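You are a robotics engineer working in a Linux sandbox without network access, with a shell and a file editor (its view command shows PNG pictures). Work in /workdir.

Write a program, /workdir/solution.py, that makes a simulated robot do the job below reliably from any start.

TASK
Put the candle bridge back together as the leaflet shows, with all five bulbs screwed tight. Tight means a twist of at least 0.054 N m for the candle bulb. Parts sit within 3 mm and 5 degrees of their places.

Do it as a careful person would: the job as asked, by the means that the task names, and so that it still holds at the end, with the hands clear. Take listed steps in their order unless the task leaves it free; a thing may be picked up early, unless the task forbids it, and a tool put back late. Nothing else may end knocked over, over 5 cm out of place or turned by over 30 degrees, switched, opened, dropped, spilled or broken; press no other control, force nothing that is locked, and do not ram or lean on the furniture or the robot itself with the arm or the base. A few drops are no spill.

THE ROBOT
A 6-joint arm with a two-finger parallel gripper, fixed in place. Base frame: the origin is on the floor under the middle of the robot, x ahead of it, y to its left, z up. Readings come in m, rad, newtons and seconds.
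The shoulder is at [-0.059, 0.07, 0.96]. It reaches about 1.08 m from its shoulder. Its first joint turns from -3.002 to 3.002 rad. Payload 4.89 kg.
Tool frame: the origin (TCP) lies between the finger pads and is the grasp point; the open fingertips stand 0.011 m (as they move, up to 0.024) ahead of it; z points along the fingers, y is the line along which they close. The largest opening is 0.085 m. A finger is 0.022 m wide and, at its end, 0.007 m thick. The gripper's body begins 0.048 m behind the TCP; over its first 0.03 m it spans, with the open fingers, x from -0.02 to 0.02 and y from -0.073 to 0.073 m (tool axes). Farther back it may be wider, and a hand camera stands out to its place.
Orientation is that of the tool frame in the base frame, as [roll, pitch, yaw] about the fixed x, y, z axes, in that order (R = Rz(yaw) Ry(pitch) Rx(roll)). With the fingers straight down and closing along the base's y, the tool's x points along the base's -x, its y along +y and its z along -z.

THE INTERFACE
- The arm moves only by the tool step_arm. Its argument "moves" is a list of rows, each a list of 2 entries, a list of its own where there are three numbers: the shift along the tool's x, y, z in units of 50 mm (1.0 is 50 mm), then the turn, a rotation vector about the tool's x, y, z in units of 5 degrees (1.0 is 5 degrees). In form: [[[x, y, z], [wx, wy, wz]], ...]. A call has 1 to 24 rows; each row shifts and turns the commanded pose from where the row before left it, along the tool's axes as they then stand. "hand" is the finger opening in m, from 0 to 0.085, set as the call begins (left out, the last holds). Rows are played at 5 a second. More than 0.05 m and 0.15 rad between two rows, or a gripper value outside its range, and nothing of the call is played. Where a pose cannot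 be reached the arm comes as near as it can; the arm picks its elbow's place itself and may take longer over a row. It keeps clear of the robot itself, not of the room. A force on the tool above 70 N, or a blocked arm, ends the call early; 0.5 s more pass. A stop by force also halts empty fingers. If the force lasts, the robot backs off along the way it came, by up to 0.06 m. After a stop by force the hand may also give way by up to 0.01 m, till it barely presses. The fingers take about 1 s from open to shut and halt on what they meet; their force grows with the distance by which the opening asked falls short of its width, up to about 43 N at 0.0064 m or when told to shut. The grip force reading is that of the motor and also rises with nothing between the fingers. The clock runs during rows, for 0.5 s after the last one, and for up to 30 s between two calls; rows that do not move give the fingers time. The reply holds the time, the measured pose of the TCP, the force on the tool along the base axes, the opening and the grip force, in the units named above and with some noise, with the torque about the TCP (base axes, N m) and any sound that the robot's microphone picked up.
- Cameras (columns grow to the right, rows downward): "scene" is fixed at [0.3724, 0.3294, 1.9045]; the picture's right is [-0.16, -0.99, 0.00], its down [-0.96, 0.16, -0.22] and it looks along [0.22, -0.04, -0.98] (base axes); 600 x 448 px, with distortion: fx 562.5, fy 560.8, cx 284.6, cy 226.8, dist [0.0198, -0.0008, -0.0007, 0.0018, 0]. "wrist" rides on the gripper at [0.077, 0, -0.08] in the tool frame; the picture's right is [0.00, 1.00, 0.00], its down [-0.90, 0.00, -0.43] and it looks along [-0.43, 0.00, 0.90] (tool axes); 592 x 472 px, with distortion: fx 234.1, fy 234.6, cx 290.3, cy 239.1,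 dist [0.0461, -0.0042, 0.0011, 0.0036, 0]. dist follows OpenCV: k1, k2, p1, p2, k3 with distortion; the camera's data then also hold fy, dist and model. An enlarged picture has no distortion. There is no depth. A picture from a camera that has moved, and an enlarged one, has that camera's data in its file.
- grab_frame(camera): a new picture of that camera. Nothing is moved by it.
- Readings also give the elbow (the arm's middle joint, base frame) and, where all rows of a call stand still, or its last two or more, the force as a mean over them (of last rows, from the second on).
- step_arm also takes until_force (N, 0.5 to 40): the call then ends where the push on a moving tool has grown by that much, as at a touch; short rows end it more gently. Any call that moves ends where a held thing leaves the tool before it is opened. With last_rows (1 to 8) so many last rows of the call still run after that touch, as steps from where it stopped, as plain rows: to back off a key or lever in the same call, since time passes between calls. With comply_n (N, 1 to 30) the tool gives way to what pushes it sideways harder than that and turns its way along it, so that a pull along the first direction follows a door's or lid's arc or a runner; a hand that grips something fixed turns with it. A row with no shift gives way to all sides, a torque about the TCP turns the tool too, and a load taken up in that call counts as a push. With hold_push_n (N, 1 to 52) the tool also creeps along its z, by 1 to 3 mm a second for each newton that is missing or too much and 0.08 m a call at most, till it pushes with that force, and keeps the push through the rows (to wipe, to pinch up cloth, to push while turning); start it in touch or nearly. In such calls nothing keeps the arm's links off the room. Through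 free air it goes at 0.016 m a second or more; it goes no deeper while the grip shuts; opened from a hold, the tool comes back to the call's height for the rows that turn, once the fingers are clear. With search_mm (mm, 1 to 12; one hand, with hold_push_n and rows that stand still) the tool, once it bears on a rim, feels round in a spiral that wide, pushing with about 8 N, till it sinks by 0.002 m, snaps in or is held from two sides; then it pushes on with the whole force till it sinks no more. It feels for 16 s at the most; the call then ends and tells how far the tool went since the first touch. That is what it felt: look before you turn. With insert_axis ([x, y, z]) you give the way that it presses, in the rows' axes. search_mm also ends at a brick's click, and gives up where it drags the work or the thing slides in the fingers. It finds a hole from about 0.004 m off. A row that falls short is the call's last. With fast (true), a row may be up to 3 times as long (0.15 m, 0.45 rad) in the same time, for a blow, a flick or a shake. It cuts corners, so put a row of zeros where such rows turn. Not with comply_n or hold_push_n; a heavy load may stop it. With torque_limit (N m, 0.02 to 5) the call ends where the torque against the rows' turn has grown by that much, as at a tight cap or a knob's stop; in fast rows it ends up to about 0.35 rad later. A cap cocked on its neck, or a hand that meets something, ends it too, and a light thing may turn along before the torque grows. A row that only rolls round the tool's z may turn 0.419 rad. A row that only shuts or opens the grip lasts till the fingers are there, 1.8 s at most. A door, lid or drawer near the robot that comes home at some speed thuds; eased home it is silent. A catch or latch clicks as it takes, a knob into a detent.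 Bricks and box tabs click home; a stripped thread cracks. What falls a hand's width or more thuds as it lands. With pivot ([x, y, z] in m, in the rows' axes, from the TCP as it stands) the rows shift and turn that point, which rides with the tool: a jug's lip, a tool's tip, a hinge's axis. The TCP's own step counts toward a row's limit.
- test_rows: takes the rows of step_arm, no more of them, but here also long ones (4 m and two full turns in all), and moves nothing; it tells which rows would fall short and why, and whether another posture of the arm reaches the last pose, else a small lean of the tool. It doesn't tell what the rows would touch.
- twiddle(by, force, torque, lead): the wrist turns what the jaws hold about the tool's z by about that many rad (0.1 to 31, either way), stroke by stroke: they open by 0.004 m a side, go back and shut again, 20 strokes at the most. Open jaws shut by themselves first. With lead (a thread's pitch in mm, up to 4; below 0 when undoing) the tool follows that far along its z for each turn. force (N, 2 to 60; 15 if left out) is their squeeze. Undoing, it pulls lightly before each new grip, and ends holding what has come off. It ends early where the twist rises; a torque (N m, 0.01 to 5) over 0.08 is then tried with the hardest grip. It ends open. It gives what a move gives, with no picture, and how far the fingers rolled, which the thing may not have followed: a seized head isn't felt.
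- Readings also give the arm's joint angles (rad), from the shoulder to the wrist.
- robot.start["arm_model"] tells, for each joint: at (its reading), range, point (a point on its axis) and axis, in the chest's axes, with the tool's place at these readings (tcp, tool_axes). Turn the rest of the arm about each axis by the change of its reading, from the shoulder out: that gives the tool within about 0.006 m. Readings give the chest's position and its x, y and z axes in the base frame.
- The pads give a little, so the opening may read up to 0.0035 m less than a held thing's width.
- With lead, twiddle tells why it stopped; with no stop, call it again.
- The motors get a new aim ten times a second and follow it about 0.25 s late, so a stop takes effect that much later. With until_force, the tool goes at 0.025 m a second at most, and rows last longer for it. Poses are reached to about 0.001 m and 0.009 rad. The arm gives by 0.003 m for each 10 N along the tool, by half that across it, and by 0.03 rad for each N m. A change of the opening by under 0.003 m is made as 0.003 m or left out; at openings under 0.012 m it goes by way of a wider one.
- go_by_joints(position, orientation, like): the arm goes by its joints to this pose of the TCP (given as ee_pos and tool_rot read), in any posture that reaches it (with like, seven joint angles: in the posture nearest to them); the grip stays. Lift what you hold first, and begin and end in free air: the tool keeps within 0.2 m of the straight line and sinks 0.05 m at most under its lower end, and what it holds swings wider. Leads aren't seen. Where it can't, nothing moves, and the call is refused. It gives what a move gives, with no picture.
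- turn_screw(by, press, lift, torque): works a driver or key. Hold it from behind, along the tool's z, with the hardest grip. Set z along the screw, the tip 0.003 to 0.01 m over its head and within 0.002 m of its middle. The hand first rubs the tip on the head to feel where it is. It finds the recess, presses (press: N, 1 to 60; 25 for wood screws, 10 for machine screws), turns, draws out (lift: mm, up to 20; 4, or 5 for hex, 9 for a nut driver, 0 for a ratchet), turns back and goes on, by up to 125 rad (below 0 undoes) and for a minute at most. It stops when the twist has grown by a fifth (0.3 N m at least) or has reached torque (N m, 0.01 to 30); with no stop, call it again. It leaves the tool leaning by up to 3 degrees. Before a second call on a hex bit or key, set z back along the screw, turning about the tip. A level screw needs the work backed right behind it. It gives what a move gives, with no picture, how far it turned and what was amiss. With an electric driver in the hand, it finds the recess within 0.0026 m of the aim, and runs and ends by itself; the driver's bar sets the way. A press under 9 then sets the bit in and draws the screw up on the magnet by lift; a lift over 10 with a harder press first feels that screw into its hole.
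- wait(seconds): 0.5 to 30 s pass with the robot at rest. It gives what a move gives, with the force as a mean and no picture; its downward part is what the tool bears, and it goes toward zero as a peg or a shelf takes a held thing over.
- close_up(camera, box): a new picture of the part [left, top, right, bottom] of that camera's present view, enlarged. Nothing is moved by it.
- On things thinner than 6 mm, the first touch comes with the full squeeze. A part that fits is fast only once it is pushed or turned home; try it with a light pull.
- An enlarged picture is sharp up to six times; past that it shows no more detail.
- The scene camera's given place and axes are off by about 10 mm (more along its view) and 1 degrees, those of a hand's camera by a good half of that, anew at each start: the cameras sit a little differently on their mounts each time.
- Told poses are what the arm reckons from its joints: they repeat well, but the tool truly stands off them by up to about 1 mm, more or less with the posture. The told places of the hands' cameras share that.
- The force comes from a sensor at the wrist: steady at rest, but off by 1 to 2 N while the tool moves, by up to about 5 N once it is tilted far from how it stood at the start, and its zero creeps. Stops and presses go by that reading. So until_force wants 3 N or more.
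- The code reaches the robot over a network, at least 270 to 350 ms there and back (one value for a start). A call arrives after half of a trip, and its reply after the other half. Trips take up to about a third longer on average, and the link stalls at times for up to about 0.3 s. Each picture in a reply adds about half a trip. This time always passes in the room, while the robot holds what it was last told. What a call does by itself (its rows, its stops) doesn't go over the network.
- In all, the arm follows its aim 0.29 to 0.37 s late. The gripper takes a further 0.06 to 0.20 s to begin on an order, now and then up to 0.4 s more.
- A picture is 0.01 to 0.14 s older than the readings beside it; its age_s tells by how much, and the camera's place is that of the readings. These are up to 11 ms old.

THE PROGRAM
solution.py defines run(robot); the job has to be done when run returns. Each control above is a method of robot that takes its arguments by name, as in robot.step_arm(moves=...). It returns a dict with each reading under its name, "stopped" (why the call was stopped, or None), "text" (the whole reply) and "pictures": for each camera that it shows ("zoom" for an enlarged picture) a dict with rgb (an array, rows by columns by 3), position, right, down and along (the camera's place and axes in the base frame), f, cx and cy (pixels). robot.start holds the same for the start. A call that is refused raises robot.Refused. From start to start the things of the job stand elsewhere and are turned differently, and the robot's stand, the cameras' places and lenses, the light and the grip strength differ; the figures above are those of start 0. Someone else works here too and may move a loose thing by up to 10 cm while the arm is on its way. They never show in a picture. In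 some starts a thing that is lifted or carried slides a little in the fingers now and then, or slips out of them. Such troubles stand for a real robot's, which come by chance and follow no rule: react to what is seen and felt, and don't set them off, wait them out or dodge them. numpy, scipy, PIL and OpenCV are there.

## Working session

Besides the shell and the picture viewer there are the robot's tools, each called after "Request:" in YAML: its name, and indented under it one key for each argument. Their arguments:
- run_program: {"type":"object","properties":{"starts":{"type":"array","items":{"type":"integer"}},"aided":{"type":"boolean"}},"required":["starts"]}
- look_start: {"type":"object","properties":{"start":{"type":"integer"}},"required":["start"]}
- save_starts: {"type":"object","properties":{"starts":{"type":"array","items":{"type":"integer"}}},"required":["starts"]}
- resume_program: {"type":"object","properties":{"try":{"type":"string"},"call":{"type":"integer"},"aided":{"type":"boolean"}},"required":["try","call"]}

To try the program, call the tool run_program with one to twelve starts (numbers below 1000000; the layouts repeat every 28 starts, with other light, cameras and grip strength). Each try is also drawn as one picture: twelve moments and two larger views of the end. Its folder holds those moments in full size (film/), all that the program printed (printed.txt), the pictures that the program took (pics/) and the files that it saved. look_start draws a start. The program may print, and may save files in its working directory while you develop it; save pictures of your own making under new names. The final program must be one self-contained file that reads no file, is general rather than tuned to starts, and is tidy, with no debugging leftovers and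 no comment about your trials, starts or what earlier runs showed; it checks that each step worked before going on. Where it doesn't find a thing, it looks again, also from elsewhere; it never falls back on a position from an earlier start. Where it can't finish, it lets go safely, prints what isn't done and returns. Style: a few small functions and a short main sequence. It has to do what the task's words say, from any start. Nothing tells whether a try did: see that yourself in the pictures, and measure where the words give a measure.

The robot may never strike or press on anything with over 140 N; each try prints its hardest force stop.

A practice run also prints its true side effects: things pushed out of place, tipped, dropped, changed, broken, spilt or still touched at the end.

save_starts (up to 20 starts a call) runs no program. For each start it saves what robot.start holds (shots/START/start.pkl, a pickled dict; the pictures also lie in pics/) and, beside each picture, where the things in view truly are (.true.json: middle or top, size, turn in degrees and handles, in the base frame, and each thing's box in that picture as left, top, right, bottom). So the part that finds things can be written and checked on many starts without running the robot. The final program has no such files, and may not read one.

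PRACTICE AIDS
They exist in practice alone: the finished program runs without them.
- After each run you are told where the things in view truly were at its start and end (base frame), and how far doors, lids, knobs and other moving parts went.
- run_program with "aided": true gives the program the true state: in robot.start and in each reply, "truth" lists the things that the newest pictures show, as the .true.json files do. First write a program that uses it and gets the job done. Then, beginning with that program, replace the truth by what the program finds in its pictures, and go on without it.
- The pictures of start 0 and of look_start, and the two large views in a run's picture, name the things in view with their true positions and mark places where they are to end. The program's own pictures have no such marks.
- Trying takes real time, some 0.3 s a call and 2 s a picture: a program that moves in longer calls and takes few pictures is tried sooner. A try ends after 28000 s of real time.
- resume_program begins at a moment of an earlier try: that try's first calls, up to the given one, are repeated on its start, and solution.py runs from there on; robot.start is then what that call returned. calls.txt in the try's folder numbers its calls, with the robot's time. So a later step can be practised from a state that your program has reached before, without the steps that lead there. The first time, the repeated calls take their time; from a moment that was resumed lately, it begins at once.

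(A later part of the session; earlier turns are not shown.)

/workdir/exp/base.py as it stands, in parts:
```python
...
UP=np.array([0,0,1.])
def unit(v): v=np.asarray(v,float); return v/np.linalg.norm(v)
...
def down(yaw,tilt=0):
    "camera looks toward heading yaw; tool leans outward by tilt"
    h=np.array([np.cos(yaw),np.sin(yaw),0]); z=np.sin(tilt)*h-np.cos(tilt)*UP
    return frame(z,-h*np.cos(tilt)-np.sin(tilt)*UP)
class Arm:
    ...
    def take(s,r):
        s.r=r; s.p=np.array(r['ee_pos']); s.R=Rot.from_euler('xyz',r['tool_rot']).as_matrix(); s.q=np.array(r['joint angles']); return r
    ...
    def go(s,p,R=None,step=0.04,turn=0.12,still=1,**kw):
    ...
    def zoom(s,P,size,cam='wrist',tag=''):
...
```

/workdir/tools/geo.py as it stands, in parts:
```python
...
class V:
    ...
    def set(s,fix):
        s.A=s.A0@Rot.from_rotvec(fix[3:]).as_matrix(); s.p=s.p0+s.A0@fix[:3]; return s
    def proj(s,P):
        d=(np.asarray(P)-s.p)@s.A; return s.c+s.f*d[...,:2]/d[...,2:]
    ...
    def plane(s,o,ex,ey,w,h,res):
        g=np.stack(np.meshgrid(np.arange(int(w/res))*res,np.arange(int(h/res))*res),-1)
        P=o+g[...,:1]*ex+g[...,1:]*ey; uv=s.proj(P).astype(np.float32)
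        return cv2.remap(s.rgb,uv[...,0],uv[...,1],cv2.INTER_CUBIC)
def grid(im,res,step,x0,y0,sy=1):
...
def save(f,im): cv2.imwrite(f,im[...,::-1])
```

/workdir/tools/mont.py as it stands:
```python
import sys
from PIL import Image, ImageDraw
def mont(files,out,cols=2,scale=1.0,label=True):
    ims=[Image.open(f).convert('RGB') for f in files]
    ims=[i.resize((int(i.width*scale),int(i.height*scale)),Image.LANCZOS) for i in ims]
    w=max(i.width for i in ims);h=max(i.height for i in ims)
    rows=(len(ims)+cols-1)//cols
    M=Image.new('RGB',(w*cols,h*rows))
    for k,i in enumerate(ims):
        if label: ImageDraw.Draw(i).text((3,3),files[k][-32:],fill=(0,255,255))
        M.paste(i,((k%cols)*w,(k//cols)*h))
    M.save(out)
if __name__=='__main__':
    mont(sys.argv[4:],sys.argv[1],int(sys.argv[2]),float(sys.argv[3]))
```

```bash
cd /workdir; cat > /tmp/m1.py <<'E'
import sys; sys.path.insert(0,'tools')
from geo import *
L=pickle.load(open('runs/007_start0/log.pkl','rb'))
fix,X,yaw=pickle.load(open('/tmp/cal0.pkl','rb')); X=X[:3]
vs=[V(l['pic']) for l in L if l['tag']=='hole']
def blob(v,X):
    res=0.0001;w=0.02
    im=v.plane(X-[w/2,w/2,0],np.array([1,0,0]),np.array([0,1,0]),w,w,res).astype(np.float32).mean(2)
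    im=cv2.GaussianBlur(im,(0,0),1.5)
    t=0.72*np.median(im); n,lab,st,c=cv2.connectedComponentsWithStats((im<t).astype(np.uint8))
    k=1+np.argmax(st[1:,4]); return v.proj(X-[w/2,w/2,0]+[*(c[k]*res),0]),2*np.sqrt(st[k,4]/np.pi)*res
for it in range(2):
    obs=[(a,a%3)+blob(v.set(fix),X[a%3]) for a,v in enumerate(vs)]
    def res(x):
        for v in vs: v.set(x[:6])
        Y=x[6:].reshape(-1,3)
        return np.r_[np.concatenate([vs[a].proj(Y[k])-u for a,k,u,d in obs]),x[:3]/0.005*0.5,x[3:6]/0.01*0.5]
    r=least_squares(res,np.r_[fix,X.ravel()],x_scale=0.001)
    fix=r.x[:6];X=r.x[6:].reshape(-1,3); print(len(obs),np.median(abs(r.fun)),np.round(fix*1e3,2))
print(np.round([o[3]*1e3 for o in obs],1)); print(np.round(r.fun[:-6].reshape(-1,2),1).tolist()); print(X, np.linalg.norm(np.diff(X,axis=0),axis=1))
yaw=np.arctan2(*(X[0]-X[2])[1::-1]); print(np.degrees(yaw))
pickle.dump((fix,X,yaw),open('/tmp/cal1.pkl','wb'))
ex=np.array([np.cos(yaw),np.sin(yaw),0]);ey=np.array([-ex[1],ex[0],0]);UP=np.array([0,0,1.])
C=np.array([*(X[1]+0.0625*ey)[:2],0.74])
S=[V(l['pic'],fix) for l in L if l['tag']=='side']
res=0.0002
im=S[0].plane(C-0.19*ex+0.18*UP,ex,-UP,0.38,0.19,res); a=grid(im,res,0.01,-0.19,0.18,-1)
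T=[V(l['pic'],fix) for l in L if l['tag']=='cal']
im=T[0].plane(np.r_[X[1,:2],X[1,2]]-0.19*ex+0.1*ey,ex,-ey,0.38,0.14,res); b=grid(im,res,0.01,-0.19,0.1,-1)
save('/tmp/a.png',np.vstack([a,b]))
E
python3 /tmp/m1.py
```

```text
15 0.13982676756640444 [-1.93 -5.71 -0.74 16.81  4.05  4.98]
15 0.1385140635815958 [-1.92 -5.71 -0.68 16.88  4.06  4.88]
[8.8 8.8 8.8 8.8 8.8 8.7 8.9 8.8 8.8 8.8 8.8 8.8 8.9 8.8 8.8]
[[-0.3, -0.0], [0.1, -0.0], [0.1, -0.0], [0.1, 0.3], [0.0, 0.5], [-0.2, 0.6], [-0.3, -0.0], [-0.1, -0.0], [-0.0, -0.2], [-0.1, -0.1], [0.3, -0.6], [0.4, -0.5], [-0.1, -0.1], [-0.1, 0.1], [0.0, 0.1]]
[[0.70309564 0.12793301 0.75717967]
 [0.69325628 0.2358243  0.75744626]
 [0.68345146 0.3435522  0.75745666]] [0.10833936 0.10817316]
-84.79438794041022
```

View /tmp/a.png

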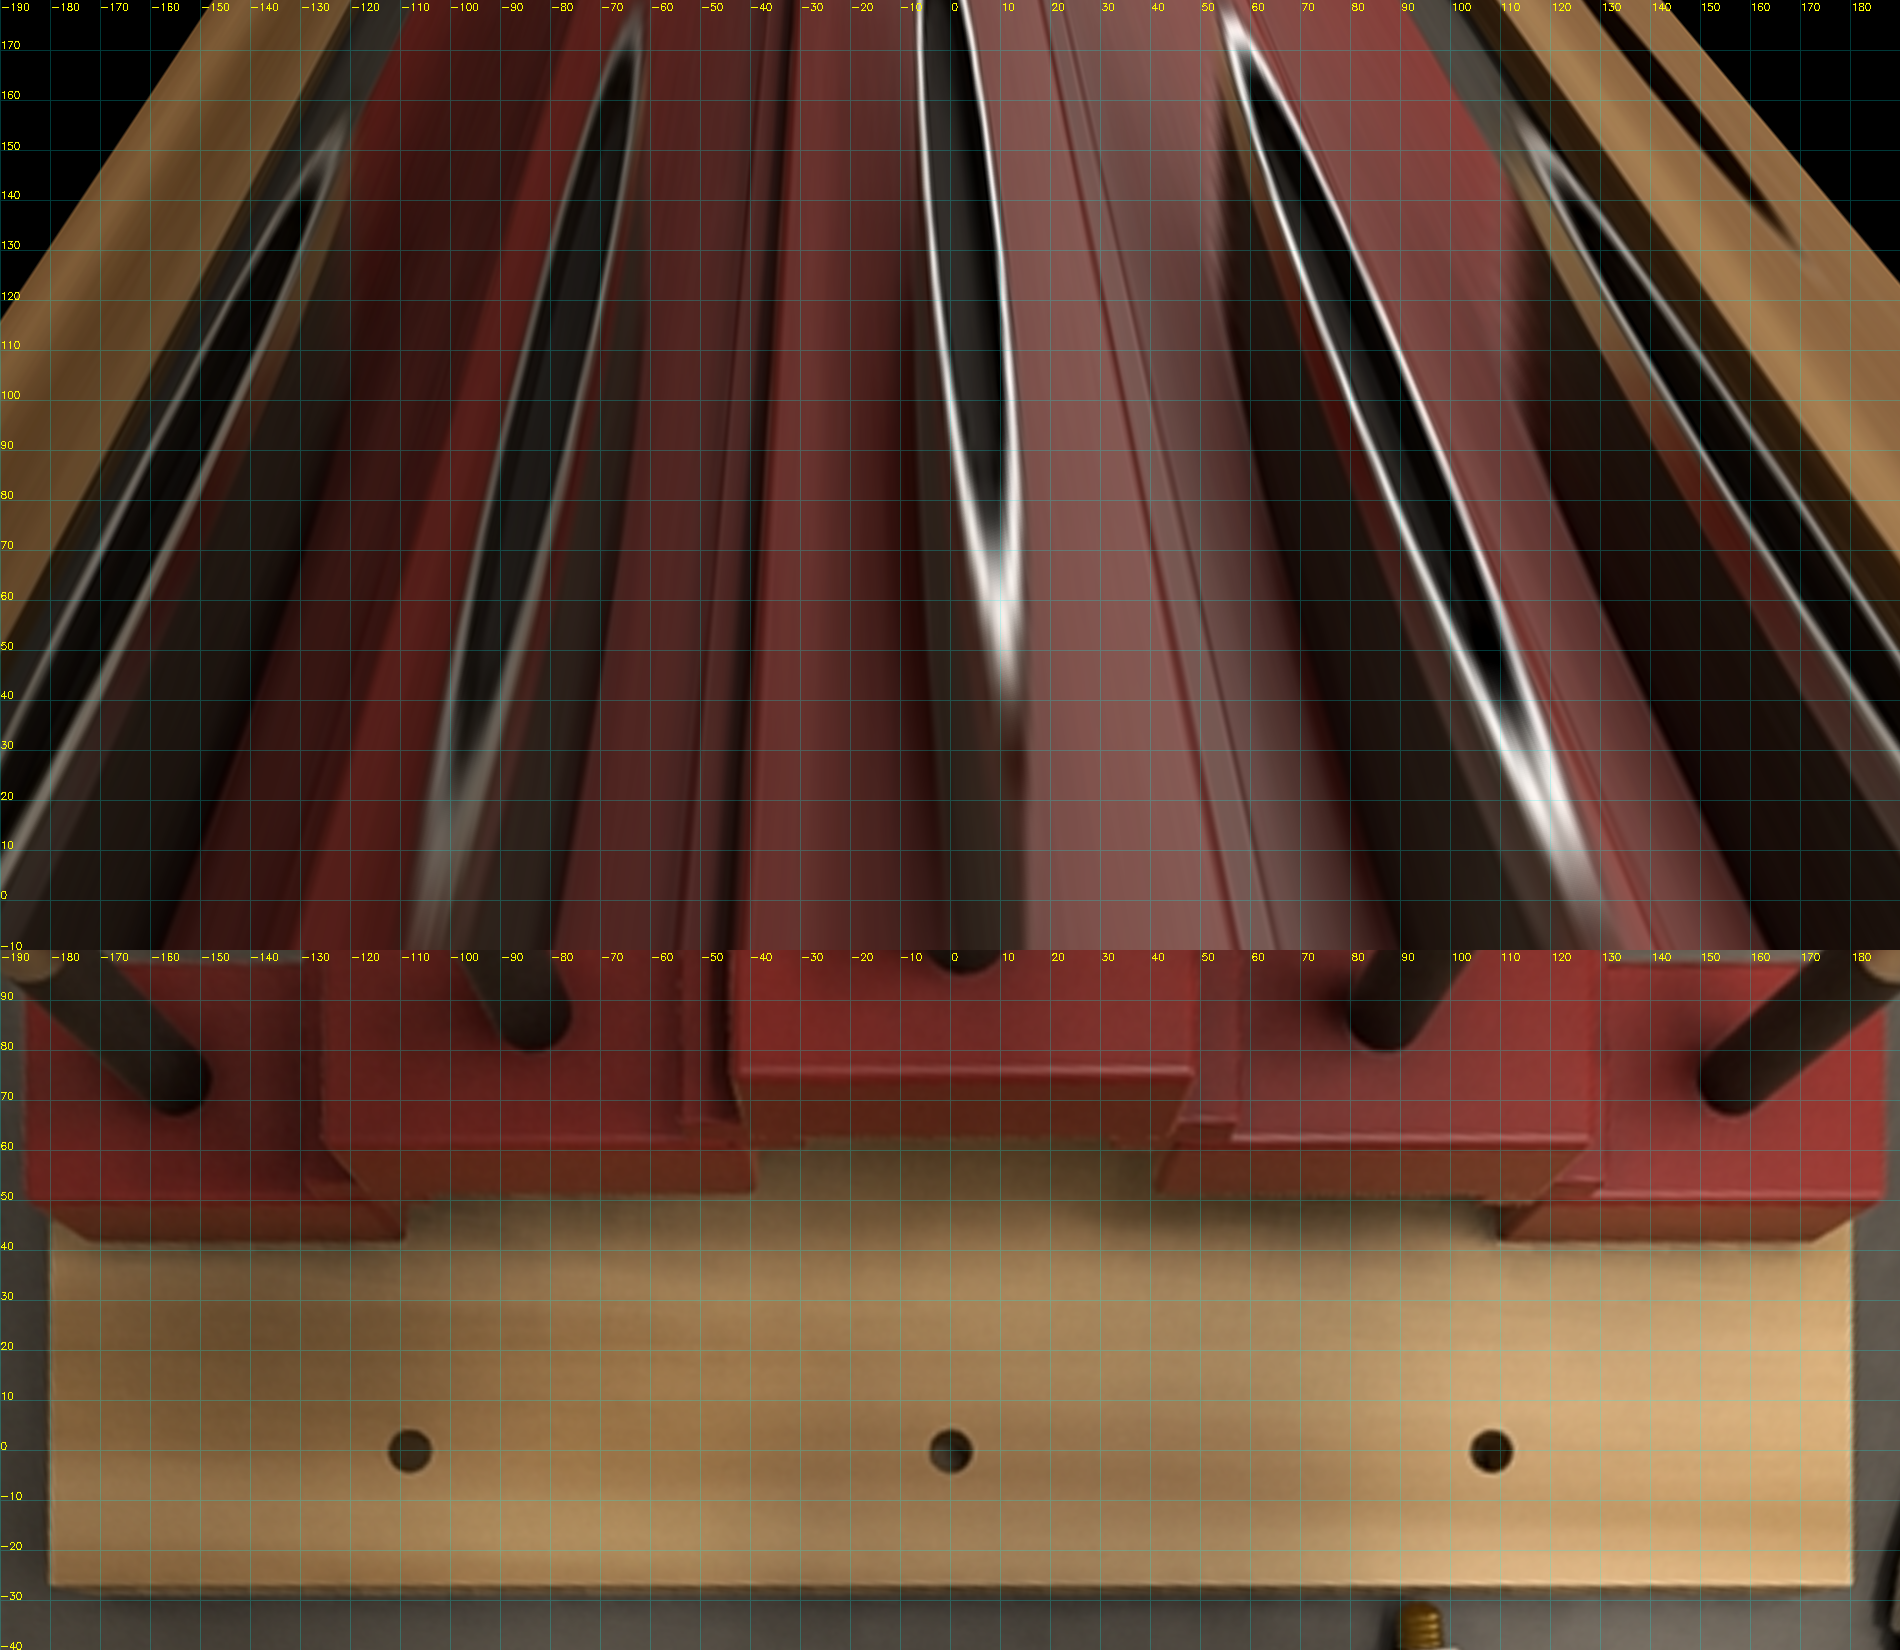

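```bash
cd /workdir; python3 - <<'E'
import pickle,numpy as np
L=pickle.load(open('runs/007_start0/log.pkl','rb'))
for i,l in enumerate(L):
    if l['tag']!='hole': print(i,l['tag'],l['p'],l['pic']['position'],l['pic']['along'],l['q'])
E
P=runs/007_start0/pics; python3 tools/mont.py /tmp/a.png 5 0.62 $(ls $P/*.png | tail -18)
```

```text
0 cal [0.7096 0.2399 1.0235] [0.6323 0.2406 1.1042] [ 4.290e-01  2.000e-04 -9.033e-01] [0.159 0.475 0.    1.281 1.756 1.573 0.159]
4 cal [0.7055 0.2469 1.0232] [0.6567 0.1874 1.1034] [ 0.2699  0.3403 -0.9008] [ 0.169  0.469  0.     1.292  1.765  1.567 -0.726]
8 cal [0.7062 0.2324 1.0234] [0.6582 0.2941 1.1038] [ 0.2605 -0.3408 -0.9033] [0.15  0.464 0.    1.297 1.754 1.574 1.051]
12 cal [0.6957 0.2479 1.0233] [0.7275 0.1786 1.1041] [-0.1805  0.3927 -0.9018] [ 0.173  0.449  0.     1.321  1.772  1.569 -1.829]
16 cal [0.6965 0.2425 1.0232] [0.7729 0.2514 1.1037] [-0.4285 -0.0492 -0.9022] [ 0.171  0.449  0.     1.321  1.77   1.583 -3.063]
20 side [0.6943 0.2475 1.0241] [0.7701 0.2605 1.1048] [-0.4246 -0.0894 -0.9009] [ 0.192  0.454  0.     1.311  1.761  1.618 -3.06 ]
21 side [0.6943 0.2475 1.0241] [0.7701 0.2605 1.1048] [-0.4246 -0.0893 -0.901 ] [ 0.192  0.454  0.     1.311  1.761  1.618 -3.06 ]
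22 side [0.6943 0.2475 1.0241] [0.7701 0.2605 1.1048] [-0.4245 -0.0893 -0.901 ] [ 0.192  0.454  0.     1.311  1.761  1.618 -3.06 ]
23 side [0.6943 0.2475 1.0241] [0.7701 0.2605 1.1048] [-0.4245 -0.0893 -0.901 ] [ 0.192  0.454  0.     1.311  1.761  1.618 -3.06 ]
24 tree [0.6941 0.2525 1.0242] [0.7694 0.2695 1.1045] [-0.4201 -0.1292 -0.8983] [ 0.211  0.464  0.     1.297  1.752  1.655 -3.058]
25 toad [0.6941 0.2525 1.0242] [0.7694 0.2695 1.1045] [-0.42   -0.1292 -0.8983] [ 0.211  0.464  0.     1.297  1.752  1.655 -3.058]
26 sleeve [0.6941 0.2525 1.0242] [0.7693 0.2695 1.1046] [-0.42   -0.1292 -0.8983] [ 0.211  0.464  0.     1.297  1.752  1.655 -3.058]
27 ring [0.5046 0.6205 0.8532] [0.4126 0.5589 0.8547] [ 0.7818  0.5329 -0.3236] [0.826 0.752 0.    1.77  3.306 1.735 0.157]
28 bulb [ 0.666  -0.1552  0.9228] [ 0.5886 -0.1535  1.0035] [ 0.4257 -0.005  -0.9048] [-0.464  0.403  0.     1.663  2.065  1.576 -0.459]
29 rack [ 0.6477 -0.2596  1.1411] [ 0.5702 -0.2597  1.2213] [ 0.4299  0.006  -0.9029] [-0.628  0.328  0.     1.189  1.517  1.567 -0.632]
30 rack [ 0.4408 -0.2605  1.029 ] [ 0.3303 -0.2597  1.042 ] [ 0.9075  0.0014 -0.4201] [-1.255 -0.311  0.     2.342  2.286  0.918 -1.169]
31 rack [ 0.6326 -0.0973  1.0675] [0.6136 0.0075 1.102 ] [ 0.1419 -0.7959 -0.5884] [-0.215  0.154  0.     1.73   2.089  2.028  1.133]
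32 hb [ 0.6577 -0.0505  1.0721] [ 0.5804 -0.0497  1.1532] [ 0.4272  0.0014 -0.9042] [-0.309  0.232  0.     1.491  1.721  1.571 -0.309]
33 hb [ 0.4569 -0.0504  0.997 ] [ 0.3458 -0.0492  1.0091] [ 0.9108 -0.0021 -0.4128] [-0.782 -0.548  0.     2.632  2.625  1.1   -0.646]
34 pb [0.6578 0.499  1.0726] [0.5862 0.4692 1.1529] [ 0.3968  0.1728 -0.9015] [0.522 0.705 0.    0.789 1.497 1.571 0.117]
35 pb [0.4725 0.4206 0.9966] [0.3703 0.3782 1.0087] [ 0.8385  0.356  -0.4124] [0.628 0.143 0.    2.162 2.995 1.719 0.169]
36 leaf [0.7338 0.2501 1.199 ] [0.6273 0.2511 1.233 ] [ 0.8102 -0.0033 -0.5861] [0.202 0.278 0.    1.304 2.073 1.672 0.178]
37 leaf [0.8    0.0952 1.199 ] [0.7254 0.02   1.2325] [ 0.5675  0.5811 -0.5834] [-0.187  0.38   0.     1.121  1.798  1.157 -0.922]
```

View /tmp/a.png

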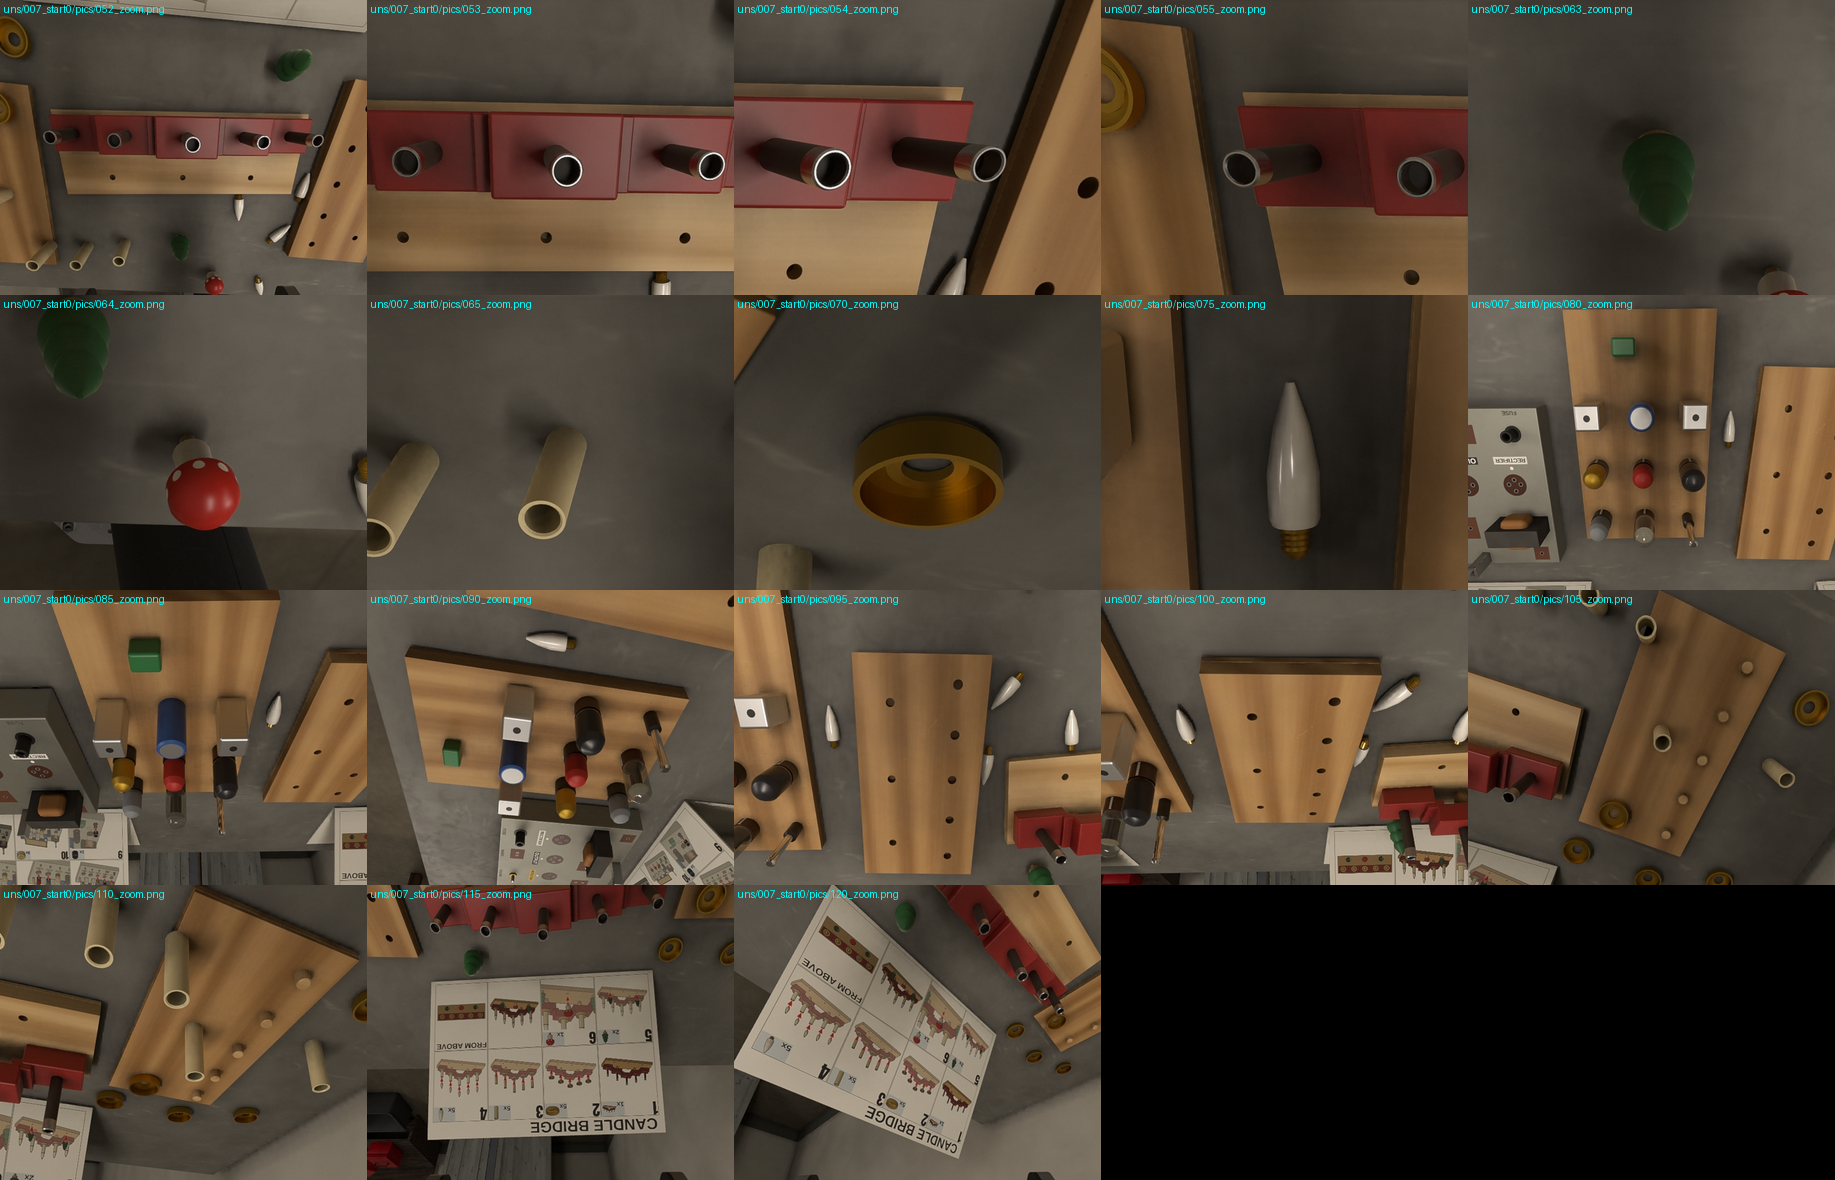

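```bash
cd /workdir; cat > exp/kin.py <<'E'
SHOULDER=np.array([0.06,0,0.96]); UPPER,FORE,SIDE,KNUCKLE,HAND=0.425,0.3922,0.1337,0.0998,0.2421
QLO=np.array([-2.96,-1.65,0.035,-1.15,-2.96,-3.05]); QHI=np.array([2.96,1.95,2.86,4.76,2.96,3.05])
def dot(a,b): return np.sum(a*b,-1)
def fk(q):
    q=np.asarray(q,float); c,s=np.cos,np.sin; k=[q[...,i,None] for i in range(6)]
    h=c(k[0])*[1,0,0]+s(k[0])*[0,1,0]; l=np.cross(UP,h)
    el=SHOULDER+UPPER*(s(k[1])*h+c(k[1])*UP); w1=el+FORE*(s(k[1]+k[2])*h+c(k[1]+k[2])*UP)
    ph=k[1]+k[2]-k[3]; d=c(ph)*h-s(ph)*UP
    wc=w1+SIDE*l+KNUCKLE*d; z=c(k[4])*l+s(k[4])*np.cross(l,d)
    x=-d*c(k[5])-np.cross(z,d)*s(k[5])
    return wc+HAND*z,np.stack([x,np.cross(z,x),z],-1)
def ik(p,R):
    z=R[...,2]; x=R[...,0]; wc=p-HAND*z-SHOULDER
    with np.errstate(invalid='ignore'):
        q0=np.arctan2(wc[...,1],wc[...,0])-np.arcsin(SIDE/np.hypot(wc[...,0],wc[...,1]))
        h=np.stack([np.cos(q0),np.sin(q0),0*q0],-1); l=np.cross(UP,h)
        q4=np.arccos(dot(z,l)); d=np.cross(z,l)/np.sin(q4)[...,None]
        w=wc-KNUCKLE*d; a,b=dot(w,h),w[...,2]
        q2=np.arccos((a*a+b*b-UPPER**2-FORE**2)/(2*UPPER*FORE))
    q1=np.arctan2(a,b)-np.arctan2(FORE*np.sin(q2),UPPER+FORE*np.cos(q2))
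    q3=q1+q2-np.arctan2(-d[...,2],dot(d,h)); q5=np.arctan2(-dot(x,np.cross(z,d)),-dot(x,d))
    return np.stack([q0,q1,q2,q3,q4,q5],-1)
def jgo(a,p,R,**kw):
    q1=ik(np.asarray(p,float),R); q0=np.delete(a.q,2)
    if not np.all((q1>QLO)&(q1<QHI)): print('unreachable',p,q1); return None
    n=1
    while True:
        P,Rs=fk(np.linspace(q0,q1,n+1)); P[0]=a.p; Rs[0]=a.R
        rv=Rot.from_matrix(Rs[:-1].transpose(0,2,1)@Rs[1:]).as_rotvec(); d=np.einsum('nji,nj->ni',Rs[:-1],np.diff(P,axis=0))
        if np.linalg.norm(d,axis=1).max()<0.045 and np.linalg.norm(rv,axis=1).max()<0.14: break
        n+=1
    rows=[[list(u/0.05),list(np.degrees(w)/5)] for u,w in zip(d,rv)]
    for i in range(0,len(rows),24): r=a.take(a.robot.step_arm(moves=rows[i:i+24],**kw))
    if r['stopped'] or np.linalg.norm(a.p-p)>0.003: print('jgo',r['stopped'],np.round(a.p-p,4),r['text'][-200:])
    return r
E
cat exp/base.py exp/kin.py > /tmp/k.py; cat >> /tmp/k.py <<'E'
L=pickle.load(open('runs/007_start0/log.pkl','rb'))
for l in L[16::2]:
    q=np.delete(l['q'],2); p,R=fk(q); print(np.round((p-l['p'])*1e3,1),np.round(Rot.from_matrix(R.T@l['R']).as_rotvec()*1e3,1),np.round(ik(l['p'],l['R'])-q,3))
E
python3 /tmp/k.py
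cat > exp/e3.py <<'E'
def run(robot):
    a=Arm(robot)
    jgo(a,[0.5,0.24,1.05],down(0))
    def look(P,yaw,tilt,dist,size,tag,roll=0):
        R=down(yaw,tilt)@Rot.from_rotvec([0,0,roll]).as_matrix(); al=R@np.array([-0.43,0,0.9]); d=unit(al+0.1*R@np.array([0.9,0,0.43]))
        p=np.array(P)-dist*d-R@np.array([0.077,0,-0.08])
        a.go(np.r_[a.p[:2],max(a.p[2],0.99)]); jgo(a,np.r_[p[:2],max(p[2],0.99)],R); a.go(p,R)
        for s in np.atleast_1d(size): a.zoom(P,s,tag=tag)
    for yaw,tilt,dist in ((0,0,.3),(0.9,0.5,.4),(-0.9,0.5,.3),(2.0,0.2,.45),(-1.8,0.1,.3),(0,-0.4,0.33),(0.2,0.6,.3)):
        look([0.70,0.24,0.77],yaw,tilt,dist,[0.42],'cal')
        for P in ([0.7022,0.1316,0.764],[0.6935,0.2362,0.764],[0.6848,0.3407,0.764]): a.zoom(P,0.1,tag='hole')
    look([0.755,0.241,0.83],0.08,0.8,0.30,[0.42,0.2],'side')
    a.zoom([0.767,0.104,0.82],0.16,tag='side'); a.zoom([0.743,0.38,0.82],0.16,tag='side')
    look([0.582,0.229,0.777],0.5,0.85,0.24,[0.1],'tree')
    a.zoom([0.508,0.161,0.768],0.1,tag='toad'); a.zoom([0.563,0.325,0.77],0.1,tag='sleeve')
    look([0.508,0.161,0.768],-1.0,0.85,0.22,[0.1],'toad')
    look([0.508,0.161,0.768],0,0.7,0.22,[0.1],'toad')
    a.save()
E
cat exp/base.py exp/kin.py exp/e3.py > solution.py
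```

```text
[ 0.2  0.1 -0. ] [-0.4 -1.  -0.6] [-0.    -0.    -0.    -0.001  0.    -0.001]
[ 0.2  0.1 -0. ] [-0.4 -1.  -0.6] [-0.    -0.    -0.    -0.001  0.    -0.001]
[ 0.1  0.4 -0.1] [0.8 0.1 0.5] [-0.001 -0.001  0.001  0.    -0.001 -0.   ]
[ 0.1  0.4 -0.1] [0.8 0.1 0.5] [-0.001 -0.001  0.001  0.    -0.001 -0.   ]
[ 0.2 -0.7 -0.4] [ 0.1 -0.  -0.3] [ 0.001  0.    -0.001 -0.001 -0.     0.001]
[ 0.2 -0.7 -0.4] [ 0.1 -0.  -0.3] [ 0.001  0.    -0.001 -0.001 -0.     0.001]
[-0.   0.1 -0.4] [-0.6  0.8  0.6] [-0.     0.    -0.002 -0.003 -0.     0.   ]
[-0.1 -0.6  0.5] [-2.3 -0.   0.2] [ 0.     0.     0.001 -0.001 -0.001 -0.001]
[-0.   0.  -0.2] [ 1.   0.  -0.4] [ 0.     0.    -0.001 -0.     0.001  0.   ]
[ 0.4 -0.7 -0.6] [-1.4 -1.   0.4] [ 0.001 -0.    -0.001  0.    -0.001  0.001]
[ 0.2 -0.6 -0.1] [ 1.  -0.5  0.4] [ 0.001  0.    -0.     0.     0.002  0.002]
```

Request:
run_program:
  starts: [0]

```text
start 0: the program ran to its end; ended at 100 s after 72 calls; force stops 0; side effects: none; picture: runs/008_start0/film.png
truly, at the start (base frame, m): candle bridge middle [0.726, 0.238, 0.821], turned -85.0 degrees; drip ring middle [0.851, 0.568, 0.746], turned 28.0 degrees; candle sleeve middle [0.551, 0.391, 0.77], turned -150.0 degrees; drip ring middle [0.552, 0.653, 0.746], turned 87.0 degrees; candle sleeve middle [0.645, 0.502, 0.782], turned -72.0 degrees; drip ring middle [0.843, 0.456, 0.746], turned -101.0 degrees; candle sleeve middle [0.632, 0.648, 0.77], turned -111.0 degrees; drip ring middle [0.814, 0.668, 0.746], turned -153.0 degrees; candle sleeve middle [0.556, 0.448, 0.782], turned -62.0 degrees; drip ring middle [0.765, 0.485, 0.758], turned -90.0 degrees; candle sleeve middle [0.563, 0.325, 0.77], turned -100.0 degrees; fir tree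 middle [0.582, 0.229, 0.777], turned -32.0 degrees; toadstool middle [0.508, 0.161, 0.768], turned -94.0 degrees; fir tree middle [0.848, 0.117, 0.777], turned 10.0 degrees; candle bulb middle [0.641, -0.155, 0.748], turned -179.0 degrees; candle bulb middle [0.649, 0.134, 0.747], turned 100.0 degrees
truly, at the end (base frame, m): candle bridge middle [0.726, 0.238, 0.821], turned -85.0 degrees; drip ring middle [0.851, 0.568, 0.746], turned 28.0 degrees; candle sleeve middle [0.551, 0.391, 0.77], turned -150.0 degrees; drip ring middle [0.552, 0.653, 0.746], turned 87.0 degrees; candle sleeve middle [0.645, 0.502, 0.782], turned -72.0 degrees; drip ring middle [0.843, 0.456, 0.746], turned -101.0 degrees; candle sleeve middle [0.632, 0.648, 0.77], turned -111.0 degrees; drip ring middle [0.814, 0.668, 0.746], turned -153.0 degrees; candle sleeve middle [0.556, 0.448, 0.782], turned -62.0 degrees; drip ring middle [0.765, 0.485, 0.758], turned -90.0 degrees; candle sleeve middle [0.563, 0.325, 0.77], turned -100.0 degrees; fir tree middle [0.582, 0.229, 0.777], turned -32.0 degrees; toadstool middle [0.508, 0.161, 0.768], turned -94.0 degrees; fir tree middle [0.848, 0.117, 0.777], turned 10.0 degrees; candle bulb middle [0.641, -0.155, 0.748], turned -179.0 degrees; candle bulb middle [0.649, 0.134, 0.747], turned 100.0 degrees
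```

```bash
cd /workdir; sed -i 's/007_start0/008_start0/' /tmp/m1.py; sed -i 's/res=0.0002/res=0.00025/' /tmp/m1.py; python3 /tmp/m1.py
```

```text
21 0.7512412588664859 [-0.96 -6.5   5.97 16.29 -1.36 15.55]
21 0.7425828048152994 [-0.96 -6.49  5.95 16.29 -1.33 15.52]
[8.6 8.6 8.5 8.5 8.5 8.4 8.5 8.6 8.6 8.5 8.6 8.4 8.6 8.6 8.6 8.6 8.6 8.5
 8.5 8.5 8.4]
[[0.4, -1.2], [0.3, -1.0], [0.8, -0.5], [0.7, 0.9], [0.4, 1.1], [0.3, 1.0], [-2.3, 0.3], [-2.5, 0.1], [-2.9, -0.1], [-1.4, -1.8], [-1.3, -1.4], [-1.2, -0.7], [0.7, -0.0], [1.2, 0.2], [1.7, 0.1], [0.9, 0.2], [0.7, 0.7], [0.9, 1.3], [-0.3, 0.5], [0.8, 0.2], [1.7, 0.0]]
[[0.70185742 0.13135156 0.76128721]
 [0.69361902 0.23595744 0.76134672]
 [0.68539475 0.34060051 0.76143926]] [0.1049298  0.10496581]
-85.50151917231138
```

View /tmp/a.png

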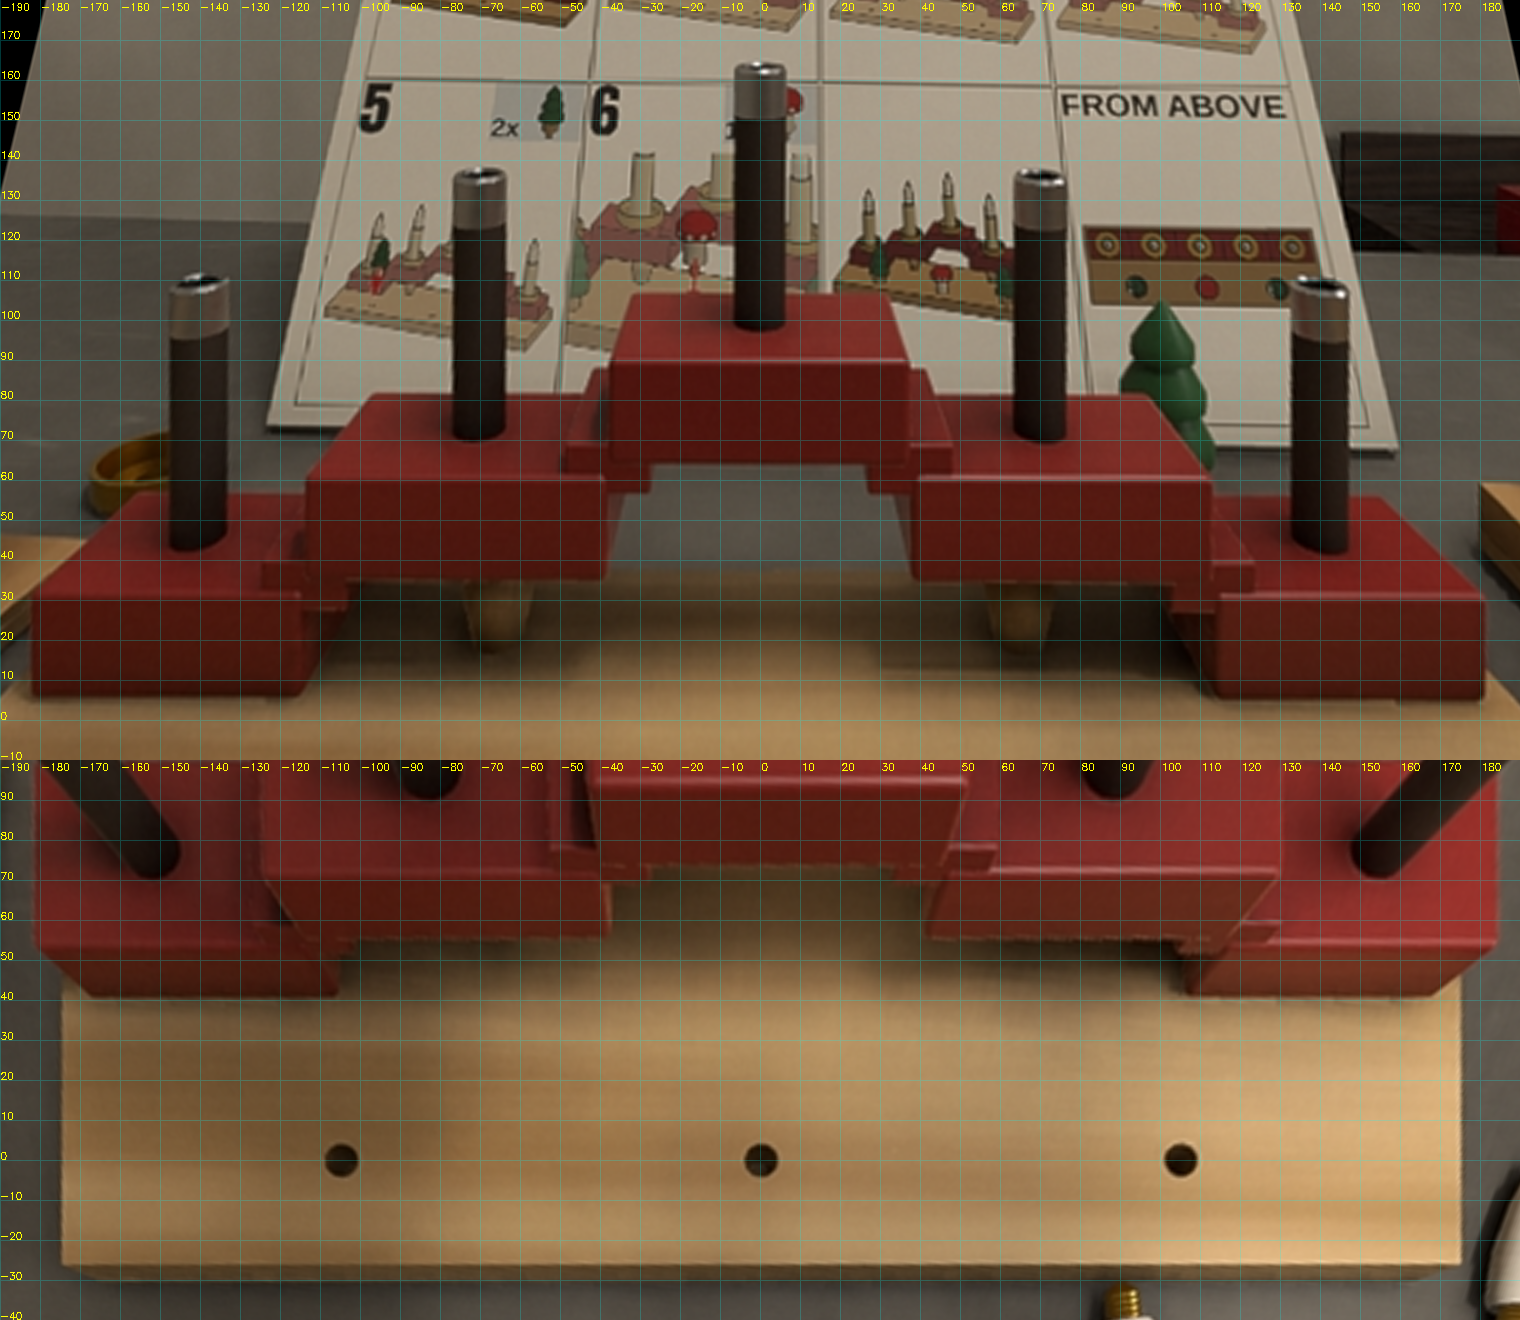

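```bash
cd /workdir; cat > /tmp/m2.py <<'E'
import sys; sys.path.insert(0,'tools')
from geo import *
fix,X,yaw=pickle.load(open('/tmp/cal1.pkl','rb')); UP=np.array([0,0,1.])
L8=pickle.load(open('runs/008_start0/log.pkl','rb'));L7=pickle.load(open('runs/007_start0/log.pkl','rb'));L6=pickle.load(open('runs/006_start0/log.pkl','rb'))
def get(L,t,i=0): return V([l for l in L if l['tag']==t][i]['pic'],fix)
res=0.00011
def side(v,P):
    P=np.array(P); d=P-v.p; print('elev',np.degrees(np.arcsin(-d[2]/np.linalg.norm(d)))); ex=np.cross(d,UP); ex/=np.linalg.norm(ex)
    return grid(v.plane(P-0.023*ex+0.08*UP,ex,-UP,0.046,0.086,res),res,0.005,-0.023,0.08,-1)
ims=[side(get(L8,'tree'),[0.582,0.229,0.741]),side(get(L8,'toad',1),[0.508,0.161,0.741]),side(get(L8,'sleeve'),[0.563,0.325,0.741])]
v=get(L7,'bulb'); ex=np.array([0,1.,0]);ey=np.array([1.,0,0])
ims.append(grid(v.plane(np.array([0.641,-0.155,0.7485])-0.023*ex-0.043*ey,ex,ey,0.046,0.086,res),res,0.005,-0.023,-0.043,1))
a=np.hstack(ims)
r2=0.00011
def top(v,P): return grid(v.plane(np.array(P)-0.023*ex-0.023*ey,ex,ey,0.046,0.046,res),res,0.005,-0.023,-0.023,1)
b=np.hstack([top(get(L6,'ring'),[0.552,0.653,0.753]),top(get(L6,'ring',1),[0.552,0.653,0.753]),top(get(L6,'sleeve'),[0.563,0.325,0.801]),top(get(L6,'post',1),[0.7554,0.2408,0.904])])
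save('/tmp/a.png',(np.vstack([a,b])*1.3).clip(0,255).astype(np.uint8))
E
python3 /tmp/m2.py
```

```text
elev 28.09721656242038
elev 26.461606385826215
elev 23.827649289866905
```

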